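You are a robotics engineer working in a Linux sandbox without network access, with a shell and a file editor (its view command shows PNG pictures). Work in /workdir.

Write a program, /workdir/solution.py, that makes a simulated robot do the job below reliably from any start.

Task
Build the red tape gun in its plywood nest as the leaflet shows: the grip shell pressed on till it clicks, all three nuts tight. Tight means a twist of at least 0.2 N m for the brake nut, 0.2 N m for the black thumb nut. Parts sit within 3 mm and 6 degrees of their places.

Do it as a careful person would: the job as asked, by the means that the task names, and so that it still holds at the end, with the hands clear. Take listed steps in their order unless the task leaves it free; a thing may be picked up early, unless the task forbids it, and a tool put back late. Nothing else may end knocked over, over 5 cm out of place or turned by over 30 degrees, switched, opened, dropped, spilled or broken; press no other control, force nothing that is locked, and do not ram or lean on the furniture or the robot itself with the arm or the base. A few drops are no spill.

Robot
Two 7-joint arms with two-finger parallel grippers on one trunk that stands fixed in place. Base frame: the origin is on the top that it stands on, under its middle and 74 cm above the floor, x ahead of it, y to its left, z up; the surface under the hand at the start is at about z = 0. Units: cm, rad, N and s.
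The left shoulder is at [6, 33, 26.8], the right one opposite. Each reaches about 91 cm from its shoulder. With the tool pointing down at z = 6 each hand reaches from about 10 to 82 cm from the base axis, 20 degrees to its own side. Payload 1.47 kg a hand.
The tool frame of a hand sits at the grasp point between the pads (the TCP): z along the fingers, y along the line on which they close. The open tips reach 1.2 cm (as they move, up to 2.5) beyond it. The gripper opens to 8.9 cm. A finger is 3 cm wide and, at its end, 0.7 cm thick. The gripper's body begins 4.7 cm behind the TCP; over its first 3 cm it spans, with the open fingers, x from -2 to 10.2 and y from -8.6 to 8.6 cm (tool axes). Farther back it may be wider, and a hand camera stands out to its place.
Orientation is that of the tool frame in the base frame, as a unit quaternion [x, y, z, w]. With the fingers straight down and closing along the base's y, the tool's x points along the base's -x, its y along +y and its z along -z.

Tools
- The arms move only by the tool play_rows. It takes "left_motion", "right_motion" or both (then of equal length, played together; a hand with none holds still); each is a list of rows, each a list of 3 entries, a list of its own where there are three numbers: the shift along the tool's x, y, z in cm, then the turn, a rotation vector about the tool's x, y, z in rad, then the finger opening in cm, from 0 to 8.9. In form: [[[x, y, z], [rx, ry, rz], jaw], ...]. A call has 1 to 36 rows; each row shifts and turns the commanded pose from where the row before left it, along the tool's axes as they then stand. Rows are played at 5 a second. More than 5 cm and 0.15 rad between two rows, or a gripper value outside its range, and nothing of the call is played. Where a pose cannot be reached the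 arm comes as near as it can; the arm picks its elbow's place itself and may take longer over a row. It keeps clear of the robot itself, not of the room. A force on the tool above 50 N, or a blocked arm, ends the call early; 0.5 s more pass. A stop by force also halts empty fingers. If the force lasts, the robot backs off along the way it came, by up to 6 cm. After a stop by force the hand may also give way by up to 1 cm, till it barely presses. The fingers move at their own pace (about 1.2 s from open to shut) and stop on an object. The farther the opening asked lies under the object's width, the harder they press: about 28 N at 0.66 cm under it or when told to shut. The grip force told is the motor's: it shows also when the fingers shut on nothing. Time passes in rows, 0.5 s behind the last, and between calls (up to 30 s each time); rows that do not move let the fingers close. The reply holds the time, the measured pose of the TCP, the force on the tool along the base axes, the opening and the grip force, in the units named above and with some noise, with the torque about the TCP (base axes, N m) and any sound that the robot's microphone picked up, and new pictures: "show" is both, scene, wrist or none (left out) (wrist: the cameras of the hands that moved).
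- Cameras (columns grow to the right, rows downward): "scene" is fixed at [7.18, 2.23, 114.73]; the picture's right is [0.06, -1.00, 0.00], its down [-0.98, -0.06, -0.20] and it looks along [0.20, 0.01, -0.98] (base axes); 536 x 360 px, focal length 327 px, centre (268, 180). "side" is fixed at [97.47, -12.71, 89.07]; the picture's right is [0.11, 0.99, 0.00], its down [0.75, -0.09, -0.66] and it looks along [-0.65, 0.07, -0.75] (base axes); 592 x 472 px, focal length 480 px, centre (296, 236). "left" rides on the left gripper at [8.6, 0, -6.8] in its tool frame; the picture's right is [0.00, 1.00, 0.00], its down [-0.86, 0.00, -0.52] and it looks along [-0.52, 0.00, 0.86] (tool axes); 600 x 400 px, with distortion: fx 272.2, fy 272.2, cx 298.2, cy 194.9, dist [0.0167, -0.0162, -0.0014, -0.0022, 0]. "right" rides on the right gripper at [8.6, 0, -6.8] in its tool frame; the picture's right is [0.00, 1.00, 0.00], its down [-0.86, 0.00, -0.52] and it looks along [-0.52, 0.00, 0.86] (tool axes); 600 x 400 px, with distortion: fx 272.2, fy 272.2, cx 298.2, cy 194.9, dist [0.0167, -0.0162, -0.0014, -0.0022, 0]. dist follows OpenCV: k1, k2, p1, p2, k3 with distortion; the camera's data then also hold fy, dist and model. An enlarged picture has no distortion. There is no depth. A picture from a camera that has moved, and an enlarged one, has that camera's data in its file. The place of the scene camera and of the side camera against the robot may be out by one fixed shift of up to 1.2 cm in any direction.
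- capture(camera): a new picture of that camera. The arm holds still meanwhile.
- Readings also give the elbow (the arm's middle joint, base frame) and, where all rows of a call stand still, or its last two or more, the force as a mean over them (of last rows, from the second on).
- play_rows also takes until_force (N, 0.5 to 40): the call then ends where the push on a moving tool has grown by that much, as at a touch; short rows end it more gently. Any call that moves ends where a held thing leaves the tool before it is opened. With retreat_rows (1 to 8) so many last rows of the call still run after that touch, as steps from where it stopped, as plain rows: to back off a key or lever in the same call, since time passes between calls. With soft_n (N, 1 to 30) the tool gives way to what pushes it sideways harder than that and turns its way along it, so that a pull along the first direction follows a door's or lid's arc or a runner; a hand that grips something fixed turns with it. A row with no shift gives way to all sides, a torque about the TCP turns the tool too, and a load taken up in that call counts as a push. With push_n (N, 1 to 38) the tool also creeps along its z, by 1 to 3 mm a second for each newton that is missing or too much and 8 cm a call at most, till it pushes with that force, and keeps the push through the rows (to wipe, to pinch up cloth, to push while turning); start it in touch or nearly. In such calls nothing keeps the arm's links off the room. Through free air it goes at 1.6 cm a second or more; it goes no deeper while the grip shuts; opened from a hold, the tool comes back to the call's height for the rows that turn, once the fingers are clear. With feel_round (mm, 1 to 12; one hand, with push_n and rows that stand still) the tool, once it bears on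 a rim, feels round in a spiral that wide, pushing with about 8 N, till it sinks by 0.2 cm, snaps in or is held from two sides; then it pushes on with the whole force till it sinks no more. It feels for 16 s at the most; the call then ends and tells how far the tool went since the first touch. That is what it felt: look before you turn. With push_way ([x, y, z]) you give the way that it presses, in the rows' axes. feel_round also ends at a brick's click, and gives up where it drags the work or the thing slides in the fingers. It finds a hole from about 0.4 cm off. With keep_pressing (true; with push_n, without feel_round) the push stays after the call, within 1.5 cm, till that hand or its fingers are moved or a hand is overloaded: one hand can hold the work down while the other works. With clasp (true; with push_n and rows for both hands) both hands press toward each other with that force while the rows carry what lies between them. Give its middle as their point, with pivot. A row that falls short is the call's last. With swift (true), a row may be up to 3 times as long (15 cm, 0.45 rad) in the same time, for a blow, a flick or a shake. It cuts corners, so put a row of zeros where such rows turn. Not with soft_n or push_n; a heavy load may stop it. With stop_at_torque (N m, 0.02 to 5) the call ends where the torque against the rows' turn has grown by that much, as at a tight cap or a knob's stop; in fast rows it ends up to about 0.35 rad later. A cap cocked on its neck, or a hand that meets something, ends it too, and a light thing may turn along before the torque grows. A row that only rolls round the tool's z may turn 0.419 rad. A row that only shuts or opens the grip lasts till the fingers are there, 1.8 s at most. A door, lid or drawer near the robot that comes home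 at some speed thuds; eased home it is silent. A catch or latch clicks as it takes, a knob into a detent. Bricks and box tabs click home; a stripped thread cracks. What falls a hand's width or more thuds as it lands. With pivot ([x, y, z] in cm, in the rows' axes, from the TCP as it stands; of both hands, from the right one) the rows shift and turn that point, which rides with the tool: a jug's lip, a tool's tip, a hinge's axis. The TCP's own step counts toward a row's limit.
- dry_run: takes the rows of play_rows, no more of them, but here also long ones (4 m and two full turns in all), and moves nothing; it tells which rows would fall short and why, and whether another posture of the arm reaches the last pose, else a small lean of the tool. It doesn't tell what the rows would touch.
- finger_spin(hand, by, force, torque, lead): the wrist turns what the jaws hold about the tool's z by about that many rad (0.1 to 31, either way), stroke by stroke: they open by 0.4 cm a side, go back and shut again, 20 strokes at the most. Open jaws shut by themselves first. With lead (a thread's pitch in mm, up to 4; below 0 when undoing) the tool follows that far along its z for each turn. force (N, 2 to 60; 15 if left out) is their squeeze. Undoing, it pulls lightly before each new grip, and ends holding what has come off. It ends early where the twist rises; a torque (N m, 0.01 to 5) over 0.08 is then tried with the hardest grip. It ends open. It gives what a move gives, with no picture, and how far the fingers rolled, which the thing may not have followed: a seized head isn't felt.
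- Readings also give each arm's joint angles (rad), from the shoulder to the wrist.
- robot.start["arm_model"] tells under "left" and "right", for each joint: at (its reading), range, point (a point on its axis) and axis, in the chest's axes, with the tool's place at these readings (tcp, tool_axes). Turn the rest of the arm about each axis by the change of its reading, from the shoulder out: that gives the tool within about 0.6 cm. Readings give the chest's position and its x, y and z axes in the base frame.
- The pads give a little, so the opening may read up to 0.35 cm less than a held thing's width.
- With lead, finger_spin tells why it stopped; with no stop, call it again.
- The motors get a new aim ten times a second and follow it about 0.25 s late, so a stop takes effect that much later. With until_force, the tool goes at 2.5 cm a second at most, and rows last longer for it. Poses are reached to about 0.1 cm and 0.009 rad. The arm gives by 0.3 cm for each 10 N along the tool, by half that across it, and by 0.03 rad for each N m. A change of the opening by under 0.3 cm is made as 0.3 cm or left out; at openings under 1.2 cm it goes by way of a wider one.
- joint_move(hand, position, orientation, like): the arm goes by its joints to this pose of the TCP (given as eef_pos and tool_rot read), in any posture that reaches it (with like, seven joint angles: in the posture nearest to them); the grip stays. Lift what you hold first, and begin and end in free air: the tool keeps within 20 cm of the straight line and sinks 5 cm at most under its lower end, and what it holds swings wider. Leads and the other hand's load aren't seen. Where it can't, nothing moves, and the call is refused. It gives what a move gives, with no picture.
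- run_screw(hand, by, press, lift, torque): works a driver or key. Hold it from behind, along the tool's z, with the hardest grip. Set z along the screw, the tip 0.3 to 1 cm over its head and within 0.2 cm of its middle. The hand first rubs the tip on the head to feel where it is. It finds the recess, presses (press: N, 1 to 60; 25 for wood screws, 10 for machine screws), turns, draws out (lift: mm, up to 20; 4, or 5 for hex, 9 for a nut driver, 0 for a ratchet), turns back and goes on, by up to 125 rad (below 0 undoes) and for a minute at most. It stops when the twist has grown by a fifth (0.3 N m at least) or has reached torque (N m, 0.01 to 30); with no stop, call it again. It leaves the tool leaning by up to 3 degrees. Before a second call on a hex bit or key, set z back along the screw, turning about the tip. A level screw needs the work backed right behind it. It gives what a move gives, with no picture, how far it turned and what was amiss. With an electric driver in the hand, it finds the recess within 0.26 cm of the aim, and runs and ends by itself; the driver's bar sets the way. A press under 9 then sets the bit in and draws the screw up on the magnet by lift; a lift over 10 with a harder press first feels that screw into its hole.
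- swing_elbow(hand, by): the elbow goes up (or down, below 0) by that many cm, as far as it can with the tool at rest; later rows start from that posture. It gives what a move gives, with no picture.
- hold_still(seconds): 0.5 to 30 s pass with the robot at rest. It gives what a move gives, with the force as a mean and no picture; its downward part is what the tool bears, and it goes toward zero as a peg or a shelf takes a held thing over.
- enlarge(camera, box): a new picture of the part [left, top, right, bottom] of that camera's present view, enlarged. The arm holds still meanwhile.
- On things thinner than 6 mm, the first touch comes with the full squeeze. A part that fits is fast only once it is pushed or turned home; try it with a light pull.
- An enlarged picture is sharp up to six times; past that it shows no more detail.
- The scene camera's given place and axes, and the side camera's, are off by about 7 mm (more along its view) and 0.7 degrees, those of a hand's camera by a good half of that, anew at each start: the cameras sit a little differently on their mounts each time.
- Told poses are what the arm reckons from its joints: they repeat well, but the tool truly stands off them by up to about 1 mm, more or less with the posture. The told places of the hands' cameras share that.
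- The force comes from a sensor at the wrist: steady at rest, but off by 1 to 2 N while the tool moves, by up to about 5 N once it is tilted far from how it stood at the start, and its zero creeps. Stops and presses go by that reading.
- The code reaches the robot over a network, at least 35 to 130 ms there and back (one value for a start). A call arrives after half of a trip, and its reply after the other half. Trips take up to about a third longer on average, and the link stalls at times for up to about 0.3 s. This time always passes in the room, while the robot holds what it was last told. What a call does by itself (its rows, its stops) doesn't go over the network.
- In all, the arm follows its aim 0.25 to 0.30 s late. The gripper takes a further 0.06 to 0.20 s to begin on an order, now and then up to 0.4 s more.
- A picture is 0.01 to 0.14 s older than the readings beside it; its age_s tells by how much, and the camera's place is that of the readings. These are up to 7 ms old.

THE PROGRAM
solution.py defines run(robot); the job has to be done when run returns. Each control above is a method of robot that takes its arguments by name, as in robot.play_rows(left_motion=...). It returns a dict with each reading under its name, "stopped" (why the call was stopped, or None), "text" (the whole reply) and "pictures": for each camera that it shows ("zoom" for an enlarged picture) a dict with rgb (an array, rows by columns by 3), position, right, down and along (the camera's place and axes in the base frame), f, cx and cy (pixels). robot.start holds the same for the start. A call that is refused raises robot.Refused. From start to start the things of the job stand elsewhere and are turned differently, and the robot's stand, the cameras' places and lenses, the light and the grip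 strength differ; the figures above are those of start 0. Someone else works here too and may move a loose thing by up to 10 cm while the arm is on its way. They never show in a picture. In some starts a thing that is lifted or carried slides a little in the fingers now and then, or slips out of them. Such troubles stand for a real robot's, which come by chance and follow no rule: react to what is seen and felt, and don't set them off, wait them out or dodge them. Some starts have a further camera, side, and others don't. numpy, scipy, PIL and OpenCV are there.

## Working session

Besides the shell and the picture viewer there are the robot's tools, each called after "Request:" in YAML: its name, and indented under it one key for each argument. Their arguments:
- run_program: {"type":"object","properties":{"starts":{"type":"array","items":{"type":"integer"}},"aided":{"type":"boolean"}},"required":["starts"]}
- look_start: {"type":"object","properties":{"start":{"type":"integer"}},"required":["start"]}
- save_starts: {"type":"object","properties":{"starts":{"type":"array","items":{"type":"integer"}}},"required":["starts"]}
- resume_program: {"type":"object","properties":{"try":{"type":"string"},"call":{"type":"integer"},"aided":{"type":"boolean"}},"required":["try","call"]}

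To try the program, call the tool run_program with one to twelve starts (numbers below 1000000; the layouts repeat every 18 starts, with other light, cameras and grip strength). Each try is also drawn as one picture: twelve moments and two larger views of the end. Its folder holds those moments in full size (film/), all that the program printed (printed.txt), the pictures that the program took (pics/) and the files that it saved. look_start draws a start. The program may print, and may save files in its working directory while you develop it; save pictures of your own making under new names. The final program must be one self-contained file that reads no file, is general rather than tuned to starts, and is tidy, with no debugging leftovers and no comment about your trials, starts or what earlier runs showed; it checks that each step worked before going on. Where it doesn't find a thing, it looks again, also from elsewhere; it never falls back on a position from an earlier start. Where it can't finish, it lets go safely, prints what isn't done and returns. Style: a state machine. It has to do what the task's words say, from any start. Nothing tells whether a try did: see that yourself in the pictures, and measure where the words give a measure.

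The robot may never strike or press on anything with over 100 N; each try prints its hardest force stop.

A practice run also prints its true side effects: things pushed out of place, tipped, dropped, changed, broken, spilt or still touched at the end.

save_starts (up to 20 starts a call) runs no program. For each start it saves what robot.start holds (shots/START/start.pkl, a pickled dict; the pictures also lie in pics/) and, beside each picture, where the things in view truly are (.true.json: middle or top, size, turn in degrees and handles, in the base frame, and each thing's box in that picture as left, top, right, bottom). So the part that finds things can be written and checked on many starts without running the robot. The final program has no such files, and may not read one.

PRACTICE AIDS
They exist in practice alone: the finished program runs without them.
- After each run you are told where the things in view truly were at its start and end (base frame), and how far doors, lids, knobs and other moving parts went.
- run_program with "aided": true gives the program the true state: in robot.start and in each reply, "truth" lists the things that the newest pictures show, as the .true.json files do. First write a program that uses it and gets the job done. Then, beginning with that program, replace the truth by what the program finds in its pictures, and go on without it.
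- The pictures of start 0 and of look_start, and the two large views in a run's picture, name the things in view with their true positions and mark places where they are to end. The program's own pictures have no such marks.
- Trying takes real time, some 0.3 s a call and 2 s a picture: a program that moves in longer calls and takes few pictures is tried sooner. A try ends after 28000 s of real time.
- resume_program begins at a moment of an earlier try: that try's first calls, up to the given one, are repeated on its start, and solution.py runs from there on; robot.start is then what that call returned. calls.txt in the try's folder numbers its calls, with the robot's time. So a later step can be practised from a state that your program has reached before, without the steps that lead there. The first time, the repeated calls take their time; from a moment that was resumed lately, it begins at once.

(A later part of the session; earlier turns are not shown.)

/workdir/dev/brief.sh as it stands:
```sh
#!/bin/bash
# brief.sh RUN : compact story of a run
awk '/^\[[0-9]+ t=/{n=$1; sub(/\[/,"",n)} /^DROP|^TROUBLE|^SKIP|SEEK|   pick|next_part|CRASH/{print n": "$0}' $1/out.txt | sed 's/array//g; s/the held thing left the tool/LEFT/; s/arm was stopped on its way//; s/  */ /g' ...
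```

Request:
run_program:
  starts: [18,44,28,29]
  aided: true

```text
start 18: the program ran to its end; ended at 1814 s after 880 calls; force stops 0; side effects: none; picture: runs/029_start18/film.png
truly, at the start (base frame, cm): brake pad middle [27.5, 23.0, 2.0], turned -90.0 degrees; tape hub middle [18.5, -22.3, 2.0], turned 118.0 degrees; blue tape roll middle [25.2, -52.4, 2.4], turned -86.0 degrees; brass washer middle [27.5, 11.2, 2.0], turned -90.0 degrees; tape guide middle [22.2, -7.6, 2.5], turned 26.0 degrees; tape wiper middle [63.6, 25.7, 2.5], turned 176.0 degrees; rubber roller middle [47.8, -19.3, 2.5], turned -171.0 degrees; spacer sleeve middle [39.5, 29.0, 2.6], turned 145.0 degrees; spacer sleeve middle [22.2, -1.5, 2.6], turned -153.0 degrees; side plate middle [42.0, -35.4, 1.4], turned -105.0 degrees; brake nut middle [51.0, -50.6, 0.8], turned -79.0 degrees; black thumb nut middle [37.2, -55.4, 0.8], turned -158.0 degrees; black thumb nut middle [15.7, -45.7, 0.8], turned -65.0 degrees; grip shell middle [27.6, -35.7, 0.9], turned -155.0 degrees; tape gun frame middle [36.5, -10.9, 5.0], turned -90.0 degrees; plate rest middle [42.3, -35.6, 0.6], turned -105.0 degrees
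truly, at the end (base frame, cm): brake pad middle [31.4, -17.7, 1.4], turned -136.0 degrees; tape hub middle [31.4, -17.7, 3.6], turned 57.0 degrees; blue tape roll middle [31.4, -17.7, 4.2], turned 3.0 degrees; brake spring middle [31.5, -17.6, 6.2], turned 98.0 degrees; brass washer middle [31.4, -17.6, 7.0], turned -124.0 degrees; tape guide middle [41.2, -14.4, 3.7], turned -91.0 degrees; tape wiper middle [43.1, -21.8, 3.9], turned -91.0 degrees; rubber roller middle [40.7, -16.6, 3.7], turned -173.0 degrees; spacer sleeve middle [39.6, -21.3, 3.8], turned 24.0 degrees; spacer sleeve middle [37.9, -11.5, 3.8], turned -94.0 degrees; side plate middle [40.4, -16.5, 6.5], turned -91.0 degrees; brake nut middle [31.4, -17.7, 7.9], turned -55.0 degrees; black thumb nut middle [39.6, -21.4, 7.4], turned 157.0 degrees; black thumb nut middle [37.9, -11.6, 7.5], turned -40.0 degrees; grip shell middle [32.8, -5.2, 3.6], turned -91.0 degrees; short divider middle [28.0, -70.5, 3.9], turned -90.0 degrees
TROUBLE grip shell engage the grip shell did not go on
TROUBLE grip shell engage the grip shell did not go on
The tape gun is built.
 last: report 880

start 44: the program ran to its end; ended at 2387 s after 1317 calls; force stops 0; side effects: none; picture: runs/029_start44/film.png
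truly, at the start (base frame, cm): brake pad middle [22.0, 73.3, 2.0], turned -91.0 degrees; tape hub middle [18.1, 16.9, 2.0], turned 17.0 degrees; blue tape roll middle [-1.5, 13.3, 2.4], turned -139.0 degrees; brake spring middle [46.0, 83.2, 0.6], turned 10.0 degrees; brass washer middle [21.7, 61.5, 2.0], turned -91.0 degrees; tape guide middle [13.2, 69.9, 2.5], turned 86.0 degrees; tape wiper middle [39.3, 55.6, 1.7], turned 141.0 degrees; rubber roller middle [17.6, 44.7, 2.5], turned 161.0 degrees; spacer sleeve middle [12.8, 45.0, 2.6], turned -39.0 degrees; spacer sleeve middle [44.1, 68.9, 2.6], turned 170.0 degrees; side plate middle [29.6, 12.5, 1.4], turned -98.0 degrees; brake nut middle [38.1, 16.6, 0.8], turned 9.0 degrees; black thumb nut middle [15.9, -2.6, 0.8], turned -45.0 degrees; black thumb nut middle [48.4, 2.4, 0.8], turned -17.0 degrees; grip shell middle [30.9, -4.3, 0.9], turned 137.0 degrees; plate rest middle [29.9, 12.3, 0.6], turned -98.0 degrees
truly, at the end (base frame, cm): brake pad middle [26.4, 32.4, 1.4], turned -155.0 degrees; tape hub middle [26.4, 32.3, 3.6], turned 55.0 degrees; blue tape roll middle [26.4, 32.4, 4.2], turned 178.0 degrees; brake spring middle [26.4, 32.4, 6.2], turned -33.0 degrees; brass washer middle [26.4, 32.4, 7.0], turned -140.0 degrees; tape guide middle [36.2, 35.6, 3.7], turned -91.0 degrees; tape wiper middle [38.1, 28.2, 3.9], turned -90.0 degrees; rubber roller middle [35.7, 33.4, 3.7], turned 100.0 degrees; spacer sleeve middle [34.6, 28.7, 3.8], turned -102.0 degrees; spacer sleeve middle [32.9, 38.5, 3.8], turned 95.0 degrees; side plate middle [35.4, 33.6, 6.5], turned -90.0 degrees; brake nut middle [26.4, 32.4, 7.9], turned 4.0 degrees; black thumb nut middle [34.6, 28.7, 7.4], turned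 6.0 degrees; black thumb nut middle [32.9, 38.5, 7.5], turned 8.0 degrees; grip shell middle [27.8, 44.9, 3.6], turned 89.0 degrees; blue candle bulb box middle [20.5, -64.5, 5.0], turned -94.0 degrees
TROUBLE grip shell carry the left arm was stopped on its way: stopped in row 7 (left hand): the held thing left the tool; the commanded
TROUBLE grip shell carry the left arm was stopped on its way: stopped in row 16 (left hand): the held thing left the tool; the commande
TROUBLE spacer sleeve set_down there is no free spot for the spacer sleeve
The tape gun is built.
 last: report 1317

start 28: the program ran to its end; ended at 1999 s after 947 calls; force stops 0; side effects: none; picture: runs/029_start28/film.png
truly, at the start (base frame, cm): brake pad middle [27.5, 28.0, 2.0], turned -90.0 degrees; tape hub middle [20.1, -33.5, 2.0], turned 178.0 degrees; blue tape roll middle [32.8, -28.7, 2.4], turned 126.0 degrees; brake spring middle [47.0, 36.6, 0.6], turned -65.0 degrees; brass washer middle [27.5, 16.2, 2.0], turned -90.0 degrees; tape guide middle [44.3, 9.8, 2.5], turned 105.0 degrees; tape wiper middle [43.9, 28.2, 3.5], turned 60.0 degrees; rubber roller middle [39.0, 35.2, 2.5], turned 101.0 degrees; spacer sleeve middle [24.2, 17.9, 3.6], turned -68.0 degrees; spacer sleeve middle [16.6, 24.1, 2.6], turned 110.0 degrees; side plate middle [48.6, -31.1, 1.4], turned -61.0 degrees; brake nut middle [24.8, -18.8, 0.8], turned -176.0 degrees; black thumb nut middle [41.5, -47.0, 0.8], turned -78.0 degrees; black thumb nut middle [16.1, -3.6, 0.8], turned -166.0 degrees; grip shell middle [16.8, -51.9, 0.9], turned -4.0 degrees; tape gun leaflet middle [58.9, 0.0, 13.3], turned -90.0 degrees
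truly, at the end (base frame, cm): brake pad middle [31.5, -12.7, 1.4], turned -112.0 degrees; tape hub middle [31.5, -12.7, 3.6], turned 109.0 degrees; blue tape roll middle [31.6, -12.8, 4.2], turned 154.0 degrees; brake spring middle [31.5, -12.7, 6.2], turned -145.0 degrees; brass washer middle [31.5, -12.7, 7.0], turned -125.0 degrees; tape guide middle [41.2, -9.5, 3.7], turned -90.0 degrees; tape wiper middle [43.2, -16.8, 3.9], turned -90.0 degrees; rubber roller middle [40.7, -11.6, 3.7], turned 52.0 degrees; spacer sleeve middle [38.0, -6.5, 3.8], turned -56.0 degrees; spacer sleeve middle [39.7, -16.4, 3.8], turned 125.0 degrees; side plate middle [40.4, -11.5, 6.5], turned -90.0 degrees; brake nut middle [31.5, -12.8, 7.9], turned 78.0 degrees; black thumb nut middle [39.7, -16.4, 7.4], turned -55.0 degrees; black thumb nut middle [38.0, -6.6, 7.4], turned 103.0 degrees; grip shell middle [32.8, -0.3, 3.6], turned 90.0 degrees; short divider middle [28.0, -65.5, 3.9], turned -90.0 degrees
TROUBLE grip shell engage the grip shell did not go on
TROUBLE grip shell engage the grip shell did not go on
The tape gun is built.
 last: report 947

start 29: the program ran to its end; ended at 4454 s after 1945 calls; force stops 0; side effects: none; picture: runs/029_start29/film.png
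truly, at the start (base frame, cm): brake pad middle [28.7, 35.6, 2.0], turned -90.0 degrees; tape hub middle [20.9, -14.8, 2.0], turned -102.0 degrees; blue tape roll middle [27.6, -39.1, 2.4], turned -74.0 degrees; brake spring middle [18.0, 24.0, 0.6], turned -23.0 degrees; brass washer middle [28.7, 23.8, 2.0], turned -90.0 degrees; tape guide middle [48.0, 34.1, 3.5], turned -17.0 degrees; tape wiper middle [13.5, 7.8, 2.5], turned -50.0 degrees; rubber roller middle [22.5, 38.3, 2.5], turned -92.0 degrees; spacer sleeve middle [45.7, 44.1, 2.6], turned 108.0 degrees; spacer sleeve middle [33.1, 45.1, 2.6], turned 80.0 degrees; side plate middle [39.9, -23.1, 1.4], turned -122.0 degrees; brake nut middle [18.4, -3.5, 0.8], turned 4.0 degrees; black thumb nut middle [38.9, -38.3, 0.8], turned 15.0 degrees; black thumb nut middle [24.1, -29.0, 0.8], turned 0.0 degrees; grip shell middle [52.8, -39.6, 0.9], turned -25.0 degrees; tape gun frame middle [36.5, 4.1, 5.0], turned -90.0 degrees
truly, at the end (base frame, cm): brake pad middle [31.4, -2.8, 1.4], turned -148.0 degrees; tape hub middle [31.4, -2.8, 3.6], turned -88.0 degrees; blue tape roll middle [31.5, -2.8, 4.2], turned -73.0 degrees; brake spring middle [32.8, -5.0, 2.5], turned 121.0 degrees; brass washer middle [28.7, 23.8, 2.0], turned -90.0 degrees; tape guide middle [41.2, 0.6, 3.7], turned -89.0 degrees; tape wiper middle [43.1, -6.7, 3.9], turned -90.0 degrees; rubber roller middle [40.7, -1.5, 3.7], turned -104.0 degrees; spacer sleeve middle [37.8, 3.5, 3.8], turned 80.0 degrees; spacer sleeve middle [39.7, -6.3, 3.8], turned 67.0 degrees; side plate middle [40.3, -1.4, 6.5], turned -90.0 degrees; brake nut middle [18.4, -3.5, 0.8], turned 4.0 degrees; black thumb nut middle [39.6, -6.3, 7.4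], turned 55.0 degrees; black thumb nut middle [37.8, 3.5, 7.5], turned -53.0 degrees; grip shell middle [32.6, 9.8, 3.6], turned 90.0 degrees; brown bulb tray middle [34.0, -80.5, 4.0], turned -90.0 degrees
TROUBLE brake spring seek the brake spring was not found again
TROUBLE brake spring seek the brake spring was not found again
TROUBLE brake spring grasp the brake spring is not between the fingers
TROUBLE brake spring grasp the brake spring is not between the fingers
Not done, still to fit: brake spring, brass washer, brake nut.
 last: report 1945
```

```bash
cd /workdir; grep -h TORQUE runs/029_*/out.txt | cut -c1-420; for s in 18 28; do echo == $s; dev/brief.sh runs/029_start$s 150 | head -14; done
```

```text
TORQUE black thumb nut zero 0.030 -0.012:-0.020 -0.016:0.080 -0.019:0.120 -0.023:0.190 -0.032:0.120 -0.046:0.160 -0.048:0.160 -0.059:0.150 -0.069:0.300 -0.075:0.130 -0.085:0.210 -0.089:0.200 -0.102:0.240 -0.105:0.250 -0.116:0.250 -0.123:0.240 -0.132:0.250 -0.138:0.220 -0.149:0.260 -0.154:0.210 -0.165:0.250 -0.172:0.100 -0.183:0.140 -0.187:0.160 -0.191:0.170 -0.207:0.180 -0.209:0.240 -0.224:0.130 -0.228:0.130 -0.233:0
TORQUE black thumb nut zero 0.060 -0.004:0.200 -0.016:0.210 -0.018:0.010 -0.031:0.210 -0.035:0.020 -0.048:0.290 -0.051:0.100 -0.062:0.140 -0.074:0.090 -0.076:0.210 -0.086:0.270 -0.097:0.130 -0.099:0.130 -0.109:0.130 -0.121:0.310 -0.123:0.130 -0.133:0.110 -0.144:0.250 -0.146:0.300 -0.156:0.150 -0.166:0.320 -0.174:0.140 -0.180:0.230 -0.188:0.350 -0.199:0.240 -0.201:0.290 -0.213:0.320 -0.221:0.120 -0.231:0.130 -0.239:0.
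TORQUE brake nut zero 0.000 0.000:0.000 -0.007:0.110 -0.014:0.160 -0.021:0.160 -0.035:0.160 -0.037:0.100 -0.048:0.180 -0.051:0.190 -0.064:0.150 -0.069:0.180 -0.081:0.170 -0.084:0.200 -0.096:0.220 -0.102:0.190 -0.114:0.180 -0.120:0.170 -0.130:0.220 -0.133:0.230 -0.145:0.130 -0.149:0.200 -0.160:0.210 -0.163:0.220 -0.175:0.240 -0.178:0.090 -0.191:0.160 -0.202:0.190 -0.204:0.190 -0.216:0.260 -0.220:0.180 -0.231:0.360
TORQUE black thumb nut zero 0.010 -0.006:0.140 -0.009:0.230 -0.022:0.150 -0.027:0.200 -0.038:0.160 -0.043:0.120 -0.055:0.150 -0.059:0.120 -0.072:0.280 -0.075:0.150 -0.089:0.170 -0.090:0.130 -0.102:0.160 -0.106:0.110 -0.117:0.180 -0.123:0.150 -0.133:0.220 -0.138:0.170 -0.149:0.170 -0.153:0.160 -0.165:0.150 -0.169:0.140 -0.180:0.180 -0.191:0.160 -0.193:0.170 -0.207:0.170 -0.210:0.180 -0.219:0.190 -0.230:0.170 -0.236:0.
TORQUE black thumb nut zero 0.060 -0.006:-0.120 -0.015:0.000 -0.023:0.040 -0.031:0.000 -0.039:-0.060 -0.046:-0.080 -0.052:-0.070 -0.060:-0.040 -0.068:0.150 -0.074:0.120 -0.082:0.170 -0.084:0.130 -0.101:0.180 -0.107:0.170 -0.109:0.050 -0.121:0.070 -0.128:0.200 -0.140:0.260 -0.144:0.230 -0.152:0.090 -0.164:0.100 -0.172:0.110 -0.176:0.090 -0.183:0.200 -0.193:0.270 -0.205:0.330 -0.207:0.080 -0.215:0.300 -0.223:0.260 -0.2
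TORQUE brake nut zero -0.010 -0.004:0.170 -0.007:0.090 -0.021:0.280 -0.023:0.220 -0.034:0.250 -0.037:0.160 -0.048:0.250 -0.051:0.180 -0.066:0.170 -0.075:0.170 -0.078:0.260 -0.090:0.270 -0.100:0.170 -0.103:0.120 -0.112:0.160 -0.124:0.200 -0.127:0.200 -0.141:0.200 -0.142:0.130 -0.154:0.220 -0.156:0.220 -0.169:0.190 -0.180:0.190 -0.183:0.150 -0.193:0.200 -0.205:0.250 -0.209:0.160 -0.216:0.190 -0.228:0.170 -0.233:0.180
TORQUE black thumb nut zero -0.110 0.000:0.090 -0.006:0.170 -0.014:0.170 -0.018:0.260 -0.032:0.200 -0.038:0.210 -0.044:0.270 -0.050:0.350 -0.062:0.330 -0.068:0.300 -0.078:0.310 -0.084:0.290 -0.096:0.270 -0.098:0.270 -0.108:0.300 -0.118:0.380 -0.120:0.260 -0.130:0.360 -0.138:0.390 -0.150:0.400 -0.152:0.310 -0.160:0.410
TORQUE black thumb nut zero -0.030 -0.006:0.140 -0.010:0.160 -0.018:0.100 -0.029:0.060 -0.035:0.040 -0.041:0.150 -0.048:0.060 -0.056:0.200 -0.062:0.050 -0.077:0.090 -0.081:0.240 -0.089:0.150 -0.094:0.150 -0.106:0.150 -0.108:0.190 -0.119:0.240 -0.132:0.290 -0.132:0.260 -0.142:0.300 -0.151:0.300 -0.161:0.330 -0.165:0.200 -0.174:0.240 -0.182:0.330 -0.191:0.290 -0.199:0.330 -0.208:0.270 -0.217:0.360 -0.219:0.290 -0.227:0
TORQUE brake nut zero -0.020 -0.004:0.130 -0.004:0.120 -0.011:0.170 -0.028:0.030 -0.034:0.110 -0.040:0.150 -0.045:0.120 -0.054:0.170 -0.059:0.170 -0.066:0.190 -0.081:0.210 -0.083:0.180 -0.092:0.240 -0.105:0.220 -0.110:0.210 -0.122:0.210 -0.124:0.210 -0.129:0.260 -0.142:0.220 -0.146:0.220 -0.157:0.230 -0.166:0.270 -0.176:0.200 -0.177:0.200 -0.187:0.260 -0.200:0.250 -0.203:0.200 -0.213:0.270 -0.221:0.250 -0.231:0.290
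== 18
154: pick right w=3.40 tilt=-0.00 aside=0.00 overlap=1.12 tcp=[ 29.4 -34.9 2.8] -> carry
172: TROUBLE grip shell engage the grip shell did not go on
185: TROUBLE grip shell engage the grip shell did not go on
216: pick right w=3.40 tilt=0.00 aside=0.00 overlap=1.12 tcp=[13.9 8.4 3. ] -> carry
261: [261 t=549.1 cpu=151] next_part grip shell
261: pick left w=1.10 tilt=0.01 aside=0.00 overlap=1.92 tcp=[65.5 26.1 5.6] -> carry
293: [293 t=595.3 cpu=154] next_part tape wiper
293: pick right w=1.10 tilt=-0.00 aside=0.00 overlap=1.92 tcp=[21.7 -8.1 5.5] -> carry
325: [325 t=642.2 cpu=157] next_part tape guide
325: pick right w=2.80 tilt=-0.00 aside=0.00 overlap=1.92 tcp=[ 47.9 -19.4 5.6] -> carry
354: [354 t=674.8 cpu=161] next_part rubber roller
354: pick right w=1.30 tilt=0.00 aside=0.00 overlap=1.92 tcp=[22.2 -1.5 5.7] -> carry
387: [387 t=715.1 cpu=166] next_part spacer sleeve
387: pick left w=1.30 tilt=0.00 aside=0.00 overlap=1.92 tcp=[39.5 29. 5.7] -> carry
== 28
178: pick right w=3.40 tilt=-0.00 aside=0.00 overlap=1.12 tcp=[ 18.8 -52. 2.8] -> carry
199: TROUBLE grip shell engage the grip shell did not go on
212: TROUBLE grip shell engage the grip shell did not go on
240: pick right w=3.40 tilt=0.00 aside=0.00 overlap=1.12 tcp=[14. 7.6 2.9] -> carry
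285: [285 t=615.9 cpu=190] next_part grip shell
285: pick left w=1.10 tilt=-0.00 aside=0.00 overlap=1.92 tcp=[43.4 26.2 6.4] -> carry
317: [317 t=663.0 cpu=193] next_part tape wiper
317: pick left w=1.10 tilt=0.00 aside=0.00 overlap=1.92 tcp=[44.8 9.2 5.4] -> carry
346: [346 t=705.7 cpu=196] next_part tape guide
346: pick left w=2.80 tilt=0.00 aside=0.00 overlap=1.92 tcp=[39. 35.1 5.5] -> carry
376: [376 t=747.3 cpu=200] next_part rubber roller
376: pick left w=1.30 tilt=0.00 aside=0.00 overlap=1.92 tcp=[24.1 17.8 6.5] -> carry
405: [405 t=787.0 cpu=204] next_part spacer sleeve
405: pick right w=1.30 tilt=-0.30 aside=0.00 overlap=1.96 tcp=[16.9 23.9 5.6] -> set_down
```

```bash
cd /workdir; for s in 44 29; do echo == $s; dev/brief.sh runs/029_start$s 150; done
```

```text
== 44
152: pick left w=3.40 tilt=-0.01 aside=0.00 overlap=1.02 tcp=[30.9 -4.2 3. ] -> carry
161: TROUBLE grip shell carry the left : stopped in row 7 (left hand): LEFT; the commanded
183: pick left w=1.75 tilt=-3.14 aside=0.00 overlap=2.90 tcp=[34.4 4.1 2.7] -> set_down
216: pick left w=1.75 tilt=-3.14 aside=0.00 overlap=2.90 tcp=[53.5 17.8 2.7] -> set_down
250: pick left w=1.75 tilt=-3.14 aside=0.00 overlap=2.58 tcp=[37.1 -0.7 3.1] -> set_down
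283: pick left w=1.75 tilt=0.00 aside=0.00 overlap=2.92 tcp=[52. 16.9 2.7] -> set_down
316: pick left w=3.40 tilt=0.00 aside=0.00 overlap=1.12 tcp=[39.9 -0.6 3. ] -> carry
325: TROUBLE grip shell carry the left : stopped in row 16 (left hand): LEFT; the commande
347: pick left w=3.40 tilt=0.01 aside=0.00 overlap=1.12 tcp=[47.2 20.2 3. ] -> carry
394: [394 t=877.2 cpu=294] next_part grip shell
394: pick left w=6.80 tilt=0.90 aside=0.00 overlap=1.34 tcp=[39.4 55.8 3.2] -> set_down
410: pick left w=1.10 tilt=0.00 aside=0.00 overlap=1.90 tcp=[51.6 18.1 5.5] -> carry
439: [439 t=952.4 cpu=304] next_part tape wiper
439: pick left w=1.10 tilt=-0.00 aside=0.00 overlap=1.92 tcp=[13.4 69. 5.5] -> carry
468: [468 t=993.0 cpu=307] next_part tape guide
468: pick left w=2.80 tilt=-0.30 aside=0.00 overlap=1.96 tcp=[17.8 45. 5.4] -> set_down
483: pick left w=2.80 tilt=0.00 aside=0.00 overlap=1.90 tcp=[50. 19.7 5.5] -> carry
513: [513 t=1055.3 cpu=311] next_part rubber roller
513: pick left w=1.30 tilt=0.00 aside=0.00 overlap=1.92 tcp=[44.2 68.8 5.7] -> carry
548: [548 t=1103.7 cpu=315] next_part spacer sleeve
548: pick left w=1.30 tilt=-0.45 aside=0.00 overlap=2.02 tcp=[13. 45.6 5.6] -> set_down
573: TROUBLE spacer sleeve set_down there is no free spot for the spacer sleeve
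809: [809 t=1181.4 cpu=335] next_part spacer sleeve
809: pick left w=5.40 tilt=-0.00 aside=0.00 overlap=0.30 tcp=[30. 12. 3.] -> carry
838: [838 t=1217.2 cpu=336] next_part side plate
838: pick left w=2.58 tilt=0.00 aside=0.00 overlap=1.16 tcp=[48.4 2.4 2.8] -> carry
883: [883 t=1427.5 cpu=340] next_part black thumb nut
883: pick left w=2.58 tilt=-0.00 aside=0.00 overlap=1.16 tcp=[16. -2.4 2.8] -> carry
927: [927 t=1640.2 cpu=344] next_part black thumb nut
927: pick left w=3.60 tilt=-0.00 aside=0.00 overlap=0.40 tcp=[22. 73.3 4. ] -> set_down
943: pick right w=3.60 tilt=-0.00 aside=0.00 overlap=0.38 tcp=[32. -1.2 2.4] -> carry
975: [975 t=1718.2 cpu=351] next_part brake pad
975: pick right w=2.20 tilt=-0.01 aside=0.00 overlap=0.76 tcp=[18. 17.1 5.9] -> carry
1004: [1004 t=1757.2 cpu=356] next_part tape hub
1004: pick right w=1.11 tilt=-0.00 aside=0.00 overlap=1.42 tcp=[ 1.9 11.3 5.8] -> set_down
1028: pick right w=1.11 tilt=0.00 aside=0.00 overlap=1.40 tcp=[35.5 -3.1 5.8] -> carry
1057: [1057 t=1836.3 cpu=361] next_part tape roll
1057: pick left w=1.36 tilt=-0.00 aside=0.00 overlap=0.92 tcp=[46. 83.1 2.7] -> set_down
1076: pick right w=1.36 tilt=0.00 aside=0.00 overlap=0.90 tcp=[32. -1.1 2.7] -> carry
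1109: [1109 t=1926.1 cpu=367] next_part brake spring
1109: pick left w=2.20 tilt=0.00 aside=0.00 overlap=0.40 tcp=[21.7 61.5 4.1] -> set_down
1129: pick right w=2.20 tilt=-0.00 aside=0.00 overlap=0.36 tcp=[32. -1. 2.5] -> carry
1161: [1161 t=2010.7 cpu=373] next_part brass washer
1161: pick right w=2.58 tilt=0.00 aside=0.00 overlap=1.16 tcp=[38. 16.6 2.8] -> carry
1205: [1205 t=2224.3 cpu=379] next_part brake nut
== 29
165: pick right w=3.40 tilt=-0.00 aside=0.00 overlap=1.12 tcp=[ 52.8 -39.6 2.8] -> carry
188: pick right w=3.40 tilt=0.00 aside=0.00 overlap=1.12 tcp=[ 56.5 -34.9 2.9] -> carry
231: [231 t=476.8 cpu=112] next_part grip shell
231: pick right w=1.10 tilt=-0.00 aside=0.00 overlap=1.92 tcp=[11.8 8.8 5.5] -> carry
260: [260 t=511.5 cpu=115] next_part tape wiper
260: pick left w=1.10 tilt=0.00 aside=0.00 overlap=1.92 tcp=[47. 34.1 6.4] -> carry
291: [291 t=555.6 cpu=118] next_part tape guide
291: pick left w=2.80 tilt=-0.30 aside=0.00 overlap=1.96 tcp=[22.9 38.4 5.4] -> set_down
306: pick left w=2.80 tilt=0.00 aside=0.00 overlap=1.90 tcp=[14. -9.1 5.5] -> carry
335: [335 t=617.8 cpu=124] next_part rubber roller
335: pick left w=1.30 tilt=-0.00 aside=0.00 overlap=1.92 tcp=[45.6 44.1 5.7] -> carry
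364: [364 t=657.5 cpu=127] next_part spacer sleeve
364: pick left w=1.30 tilt=0.00 aside=0.00 overlap=1.92 tcp=[33. 45.1 5.7] -> carry
397: [397 t=702.2 cpu=131] next_part spacer sleeve
397: pick right w=5.40 tilt=0.00 aside=0.00 overlap=0.30 tcp=[ 40.1 -23.7 3. ] -> carry
429: [429 t=742.6 cpu=132] next_part side plate
429: pick left w=2.58 tilt=-0.01 aside=0.00 overlap=1.12 tcp=[ 24.1 -29. 2.7] -> carry
476: [476 t=977.8 cpu=136] next_part black thumb nut
476: pick right w=2.58 tilt=0.00 aside=0.00 overlap=1.16 tcp=[ 38.9 -38.3 2.8] -> carry
522: [522 t=1194.0 cpu=140] next_part black thumb nut
522: pick left w=3.60 tilt=0.00 aside=0.00 overlap=0.40 tcp=[28.6 35.7 4. ] -> carry
553: [553 t=1238.0 cpu=144] next_part brake pad
553: pick left w=2.20 tilt=0.00 aside=0.00 overlap=0.76 tcp=[ 20.9 -14.7 5.7] -> carry
582: [582 t=1275.0 cpu=148] next_part tape hub
582: pick right w=1.11 tilt=0.00 aside=0.00 overlap=1.42 tcp=[ 31.1 -41.1 5.8] -> carry
613: [613 t=1316.3 cpu=150] next_part tape roll
613: pick left w=1.36 tilt=-0.30 aside=-1.00 overlap=0.84 tcp=[17.7 24.3 3. ] -> set_down
643: pick left w=1.36 tilt=-0.00 aside=0.00 overlap=0.92 tcp=[14. -9.2 2.7] -> carry
853: pick left w=1.36 tilt=-0.26 aside=-1.00 overlap=0.76 tcp=[50.2 25.5 4.1] -> set_down
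883: pick left w=1.36 tilt=-0.28 aside=-0.50 overlap=0.74 tcp=[50.5 25.5 4.6] -> set_down
958: pick left w=1.36 tilt=-0.31 aside=0.00 overlap=0.58 tcp=[50.6 27.5 4.7] -> carry
1024: pick left w=1.36 tilt=-0.30 aside=0.00 overlap=0.56 tcp=[50.5 27.5 4.7] -> carry
1027: TROUBLE brake spring seek the brake spring was not found again
1198: TROUBLE brake spring seek the brake spring was not found again
1373: pick left w=1.36 tilt=0.99 aside=1.00 overlap=0.88 tcp=[51.2 17.1 6.5] -> set_down
1394: pick left w=1.36 tilt=0.97 aside=1.00 overlap=1.02 tcp=[51.3 -0.9 7. ] -> set_down
1399: TROUBLE brake spring grasp the brake spring is not between the fingers
1502: pick left w=1.36 tilt=1.02 aside=1.00 overlap=0.74 tcp=[50.9 8.8 6.1] -> set_down
1609: pick left w=1.36 tilt=0.95 aside=1.00 overlap=1.00 tcp=[51.8 10.2 7.7] -> set_down
1614: TROUBLE brake spring grasp the brake spring is not between the fingers
1700: pick left w=1.36 tilt=0.97 aside=1.00 overlap=1.02 tcp=[51. 2.7 6.5] -> set_down
1796: pick left w=1.36 tilt=-0.43 aside=-1.00 overlap=0.50 tcp=[50.4 13.1 5.1] -> carry
1844: pick left w=1.36 tilt=0.98 aside=1.00 overlap=1.02 tcp=[51.1 17. 6.4] -> set_down
1892: pick left w=1.36 tilt=0.98 aside=1.00 overlap=1.02 tcp=[51.1 17. 6.4] -> set_down
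```

```bash
cd /workdir; cat dev/truth.py dev/calls.py; for s in 18 44 28; do echo == $s; grep -n "spin\|\] tighten\|\] finish" runs/029_start$s/out.txt | cut -c1-200; done
```

```text
"""truth.py RUN NAME [A B]: print changes of the true pose of things whose name contains NAME"""
import sys,pickle,numpy as np
f=open(sys.argv[1]+'/log.pkl','rb'); last={}
A,B=(int(sys.argv[3]),int(sys.argv[4])) if len(sys.argv)>3 else (0,10**9)
while True:
    try: name,k,r=pickle.load(f)
    except EOFError: break
    for t in r.get('truth') or []:
        if isinstance(t,dict) and sys.argv[2] in t.get('name','') and A<=r.get('n',0)<=B:
            s={a:b for a,b in t.items() if a in('centre','turn','tilt','yaw','turn_deg')}
            key=t['name']
            if str(s)!=last.get(key): print(r.get('n'),key,s); last[key]=str(s)
import sys,pickle,numpy as np
np.set_printoptions(suppress=True,linewidth=200,precision=2)
def log(run):
    L=[]; f=open(f'{run}/log.pkl','rb')
    while True:
        try: L.append(pickle.load(f))
        except EOFError: return L
if __name__=='__main__':
    run,a,b=sys.argv[1],int(sys.argv[2]),int(sys.argv[3])
    for name,k,q in log(run):
        if a<q.get('n',-1)<=b:
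            h=k.get('hand') or k.get('camera') or ('left' if 'left_motion' in k else 'right')
            if name=='dry_run': print(q['n'],name,h,len(k[h+'_motion']),q['text'][:int(sys.argv[4]) if len(sys.argv)>4 else 100].replace('\n',' | ')); continue
            if h+'_eef_pos' not in q: print(q['n'],name); continue
            rows=k.get(h+'_motion')
            print(q['n'],name,h,f"t={q['t']}",len(rows) if rows else '',{x:y for x,y in k.items() if 'motion' not in x and x not in('show','hand')},q[h+'_eef_pos'],'F',q[h+'_force'],'w',q[h+'_gripper_width'],'g',q[h+'_grip_force'],'el',q[h+'_elbow'],(q.get('stopped') or '')[:150],q.get('heard',''))
== 18
319:[495 t=861.8 cpu=176] tighten black thumb nut
320:   spin 17.802 [ 37.93 -11.53  10.02] 
321:   spin 16.581 [ 37.93 -11.47   9.85] 
322:   spin 2.775 [ 37.92 -11.46   9.81] the twist at the wrist rose to the torque asked for
353:[540 t=1067.5 cpu=180] tighten black thumb nut
354:   spin 19.042 [ 39.66 -21.33   9.98] 
355:   spin 16.074 [ 39.7  -21.33   9.87] 
356:   spin 2.443 [ 39.81 -21.34   9.84] the twist at the wrist rose to the torque asked for
533:[750 t=1498.4 cpu=202] tighten brake nut
534:   spin 19.722 [ 31.54 -17.81  10.49] 
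535:   spin 15.708 [ 31.57 -17.86  10.18] 
536:   spin 2.304 [ 31.54 -17.7   10.33] the twist at the wrist rose to the torque asked for
541:[765 t=1667.3 cpu=203] finish 
== 44
377:[868 t=1257.9 cpu=339] tighten black thumb nut
378:   spin 19.199 [32.83 38.55 10.01] 
379:   spin 15.708 [32.88 38.55  9.83] 
380:   spin 2.443 [32.85 38.48  9.81] the twist at the wrist rose to the torque asked for
410:[912 t=1462.1 cpu=343] tighten black thumb nut
411:   spin 19.024 [34.62 28.75 10.  ] 
412:   spin 15.708 [34.59 28.75  9.86] 
413:   spin 3.176 [34.7  28.73  9.78] the twist at the wrist rose to the torque asked for
627:[1190 t=2046.4 cpu=378] tighten brake nut
628:   spin 19.024 [26.44 32.34 10.51] 
629:   spin 15.708 [26.44 32.44 10.25] 
630:   spin 3.176 [26.37 32.36 10.32] the twist at the wrist rose to the torque asked for
635:[1205 t=2224.3 cpu=379] finish 
== 28
323:[513 t=938.1 cpu=214] tighten black thumb nut
324:   spin 18.675 [37.83 -6.59  9.72] 
325:   spin 15.708 [37.88 -6.57  9.74] 
326:   spin 4.049 [37.95 -6.52  9.71] the twist at the wrist rose to the torque asked for
356:[557 t=1151.0 cpu=217] tighten black thumb nut
357:   spin 18.5 [ 39.75 -16.37   9.88] 
358:   spin 15.708 [ 39.59 -16.35   9.59] 
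359:   spin 3.595 [ 39.64 -16.36   9.78] the twist at the wrist rose to the torque asked for
548:[815 t=1661.3 cpu=250] tighten brake nut
549:   spin 18.675 [ 31.58 -12.69  10.14] 
550:   spin 15.533 [ 31.62 -12.69   9.74] 
551:   spin 3.595 [ 31.61 -12.74  10.17] the twist at the wrist rose to the torque asked for
556:[830 t=1839.0 cpu=251] finish 
```

```bash
cd /workdir; sed -n '/^\[154 /,/next_part/p' runs/029_start18/out.txt | cut -c1-220
```

```text
[154 t=373.3 cpu=127] choose_part grip shell
[154 t=373.3 cpu=127] approach grip shell
   pick right w=3.40 tilt=-0.00 aside=0.00 overlap=1.12 tcp=[ 29.4 -34.9   2.8] -> carry
[156 t=385.0 cpu=127] locate grip shell
   fit grip shell v44 s=0.50 d=[-0.11  0.01 -0.  ] r=[ 0.    -0.001 -0.002]
   fit grip shell v45 s=0.40 d=[ 0.02 -0.05 -0.  ] r=[-0.    -0.     0.001]
[159 t=386.3 cpu=127] grasp grip shell
[163 t=392.6 cpu=127] carry grip shell
[165 t=396.9 cpu=127] align grip shell
   fit grip shell v46 s=0.26 d=[ 0.04  0.02 -0.03] r=[ 0.    -0.004 -0.002]
   fit grip shell v46 s=0.43 d=[ 0.33  0.01 -0.4 ] r=[ 0.001  0.041 -0.006]
   fit frame v46 s=0.52 d=[ 0.04 -0.06  0.  ] r=[-0.     0.     0.008]
   fit frame v46 s=0.55 d=[ 0.12 -0.09 -0.01] r=[-0.001  0.001 -0.004]
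   fit grip shell v48 s=0.41 d=[ 0.   -0.    0.01] r=[-0.001 -0.003 -0.001]
   fit grip shell v48 s=0.40 d=[-0.01 -0.    0.03] r=[-0.004 -0.005  0.   ]
   fit frame v48 s=0.53 d=[ 0.03 -0.04 -0.01] r=[ 0.001  0.001 -0.001]
   fit frame v48 s=0.52 d=[ 0.03 -0.07 -0.01] r=[ 0.001  0.001 -0.001]
[172 t=400.5 cpu=128] engage grip shell
   mv r to z=5.25 err=[0.1  0.11 1.17] rot=[ 0.004 -0.001  0.001] F=[-0.4 -0.3  0.7] w=3.38 TOUCH
   FEEL moved [-0.3   0.27 -0.53] in tool axes [ 0.31 -0.31  0.5 ] stopped in row 2 (right hand): it sank and bears again, or is held from two sides; the commanded pose is now t
   fit grip shell v50 s=0.41 d=[ 0.02 -0.    0.01] r=[ 0.     0.002 -0.001]
   fit grip shell v50 s=0.41 d=[ 0.02 -0.    0.01] r=[ 0.001  0.002 -0.001]
TROUBLE grip shell engage the grip shell did not go on
Trouble in engage: the grip shell did not go on
[175 t=406.6 cpu=128] recover grip shell
[176 t=408.5 cpu=128] carry grip shell
[178 t=410.2 cpu=128] align grip shell
   fit grip shell v51 s=0.41 d=[ 0.01 -0.    0.02] r=[-0.001  0.001 -0.002]
   fit grip shell v51 s=0.41 d=[-0.01  0.    0.03] r=[-0.002 -0.001 -0.001]
   fit frame v51 s=0.55 d=[-0.03 -0.04 -0.01] r=[0.    0.001 0.005]
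   fit frame v51 s=0.55 d=[-0.05 -0.04 -0.01] r=[0.001 0.    0.008]
   fit grip shell v53 s=0.41 d=[ 0.   -0.    0.02] r=[-0.001  0.001 -0.002]
   fit grip shell v53 s=0.41 d=[-0.02 -0.    0.04] r=[-0.002 -0.001 -0.001]
   fit frame v53 s=0.57 d=[0.03 0.01 0.  ] r=[-0.001  0.001 -0.   ]
   fit frame v53 s=0.55 d=[ 0.04 -0.04 -0.  ] r=[0.    0.001 0.   ]
[185 t=413.8 cpu=128] engage grip shell
   mv r to z=5.25 err=[0.07 0.07 1.18] rot=[0.003 0.001 0.008] F=[-0.3  0.   0.7] w=3.38 TOUCH
   FEEL moved [-0.02  0.18 -0.69] in tool axes [ 0.2  -0.02  0.68] stopped in row 2 (right hand): it sank and bears again, or is held from two sides; the commanded pose is now t
   fit grip shell v55 s=0.40 d=[ 0.02 -0.01  0.01] r=[ 0.     0.007 -0.001]
   fit grip shell v55 s=0.40 d=[-0.02 -0.01  0.03] r=[-0.004  0.005 -0.   ]
TROUBLE grip shell engage the grip shell did not go on
Trouble in engage: the grip shell did not go on
[188 t=419.8 cpu=129] recover grip shell
[189 t=421.7 cpu=129] set_down grip shell
   fit grip shell v56 s=0.36 d=[0.01 0.   0.  ] r=[ 0.     0.008 -0.001]
   fit grip shell v56 s=0.36 d=[0. 0. 0.] r=[-0.001  0.008 -0.001]
   mv r to z=4.19 err=[-0.03 -0.04 -0.06] rot=[0.002 0.001 0.001] F=[ 0.1  0.3 -0.1] w=3.38 
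   mv r to z=2.59 err=[0.01 0.02 0.43] rot=[0.002 0.001 0.001] F=[-0.2 -0.1  1.3] w=3.38 TOUCH
   mv r to z=10.02 err=[-0.05 -0.03  0.04] rot=[0. 0. 0.] F=[0.1 0.  0.3] w=4.1 
[195 t=430.5 cpu=129] seek grip shell
   confirm grip shell [14.   8.4  1.1] 0.66 (array([14. ,  8.4,  1. ]), array([0.  , 0.04, 1.  ])) v62 8s
   search grip shell (array([14. ,  8.4,  1. ]), 0.04) 20
[216 t=473.7 cpu=149] approach grip shell
   pick right w=3.40 tilt=0.00 aside=0.00 overlap=1.12 tcp=[13.9  8.4  3. ] -> carry
[218 t=487.1 cpu=150] locate grip shell
   fit grip shell v63 s=0.43 d=[-0.04 -0.04 -0.02] r=[ 0.001 -0.001 -0.001]
   fit grip shell v64 s=0.37 d=[ 0.01 -0.11  0.01] r=[-0.001  0.    -0.007]
[221 t=488.5 cpu=150] grasp grip shell
[225 t=494.8 cpu=150] carry grip shell
[227 t=498.3 cpu=150] align grip shell
   fit grip shell v65 s=0.34 d=[0.1  0.01 0.01] r=[0.001 0.012 0.008]
   fit grip shell v65 s=0.39 d=[ 0.21 -0.01 -0.15] r=[ 0.009  0.033 -0.002]
   fit frame v65 s=0.64 d=[ 0.07  0.02 -0.  ] r=[-0.     0.001 -0.006]
   fit frame v65 s=0.64 d=[ 0.07  0.02 -0.  ] r=[-0.     0.001 -0.006]
   fit grip shell v67 s=0.29 d=[0.08 0.05 0.01] r=[ 0.001  0.006 -0.003]
   fit grip shell v67 s=0.38 d=[ 0.21 -0.01 -0.14] r=[ 0.007  0.034 -0.002]
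   fit frame v67 s=0.56 d=[ 0.02 -0.01  0.01] r=[-0.002  0.001 -0.   ]
   fit frame v67 s=0.56 d=[ 0.02 -0.01  0.01] r=[-0.002  0.001 -0.   ]
[234 t=501.9 cpu=150] engage grip shell
   mv r to z=5.56 err=[-0.05  0.06  0.55] rot=[-0.001 -0.001 -0.   ] F=[-1.1  1.4 -0.4] w=3.46 TOUCH
   FEEL moved [-0.05  0.16 -0.32] in tool axes [ 0.16 -0.06  0.32] stopped in row 2 (right hand): it sank and bears again, or is held from two sides; the commanded pose is now t
   fit grip shell v69 s=0.37 d=[-0.01  0.    0.01] r=[ 0.     0.005 -0.002]
   fit grip shell v69 s=0.42 d=[ 0.13  0.02 -0.15] r=[ 0.005  0.022 -0.001]
[237 t=518.9 cpu=151] lower grip shell
   mv r to z=5.42 err=[ 0.01 -0.01  0.36] rot=[0. 0. 0.] F=[-0.3 -0.4  1. ] w=3.38 TOUCH
[238 t=520.0 cpu=151] let_go grip shell
[240 t=523.0 cpu=151] inspect grip shell
   fit grip shell v70 s=0.46 d=[-0.09  0.2   0.21] r=[0.009] all: 0.46@0.2 0.35@0.1 0.35@1.0
[246 t=528.5 cpu=151] snap grip shell
   mv r to z=6.70 err=[ 0.02 -0.    0.38] rot=[ 0.001 -0.001  0.   ] F=[-0.1  0.1  0.9] w=0.0 TOUCH
   press 7.06 [-2.8 -1.5  8.5]
   press 7.05 [-6.3 -3.4 16.9]
   press 7.04 [-6.8 -4.  23.8]
   press 7.03 [-8.  -4.5 30.9]
   SOUND heard snap
   press 6.95 [-9.9 -5.7 37. ]
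[255 t=543.8 cpu=151] inspect grip shell
   fit grip shell v72 s=0.39 d=[-0.09  0.21  0.09] r=[0.011] all: 0.40@0.1 0.39@0.1 0.32@0.8
[261 t=549.1 cpu=151] next_part grip shell
```

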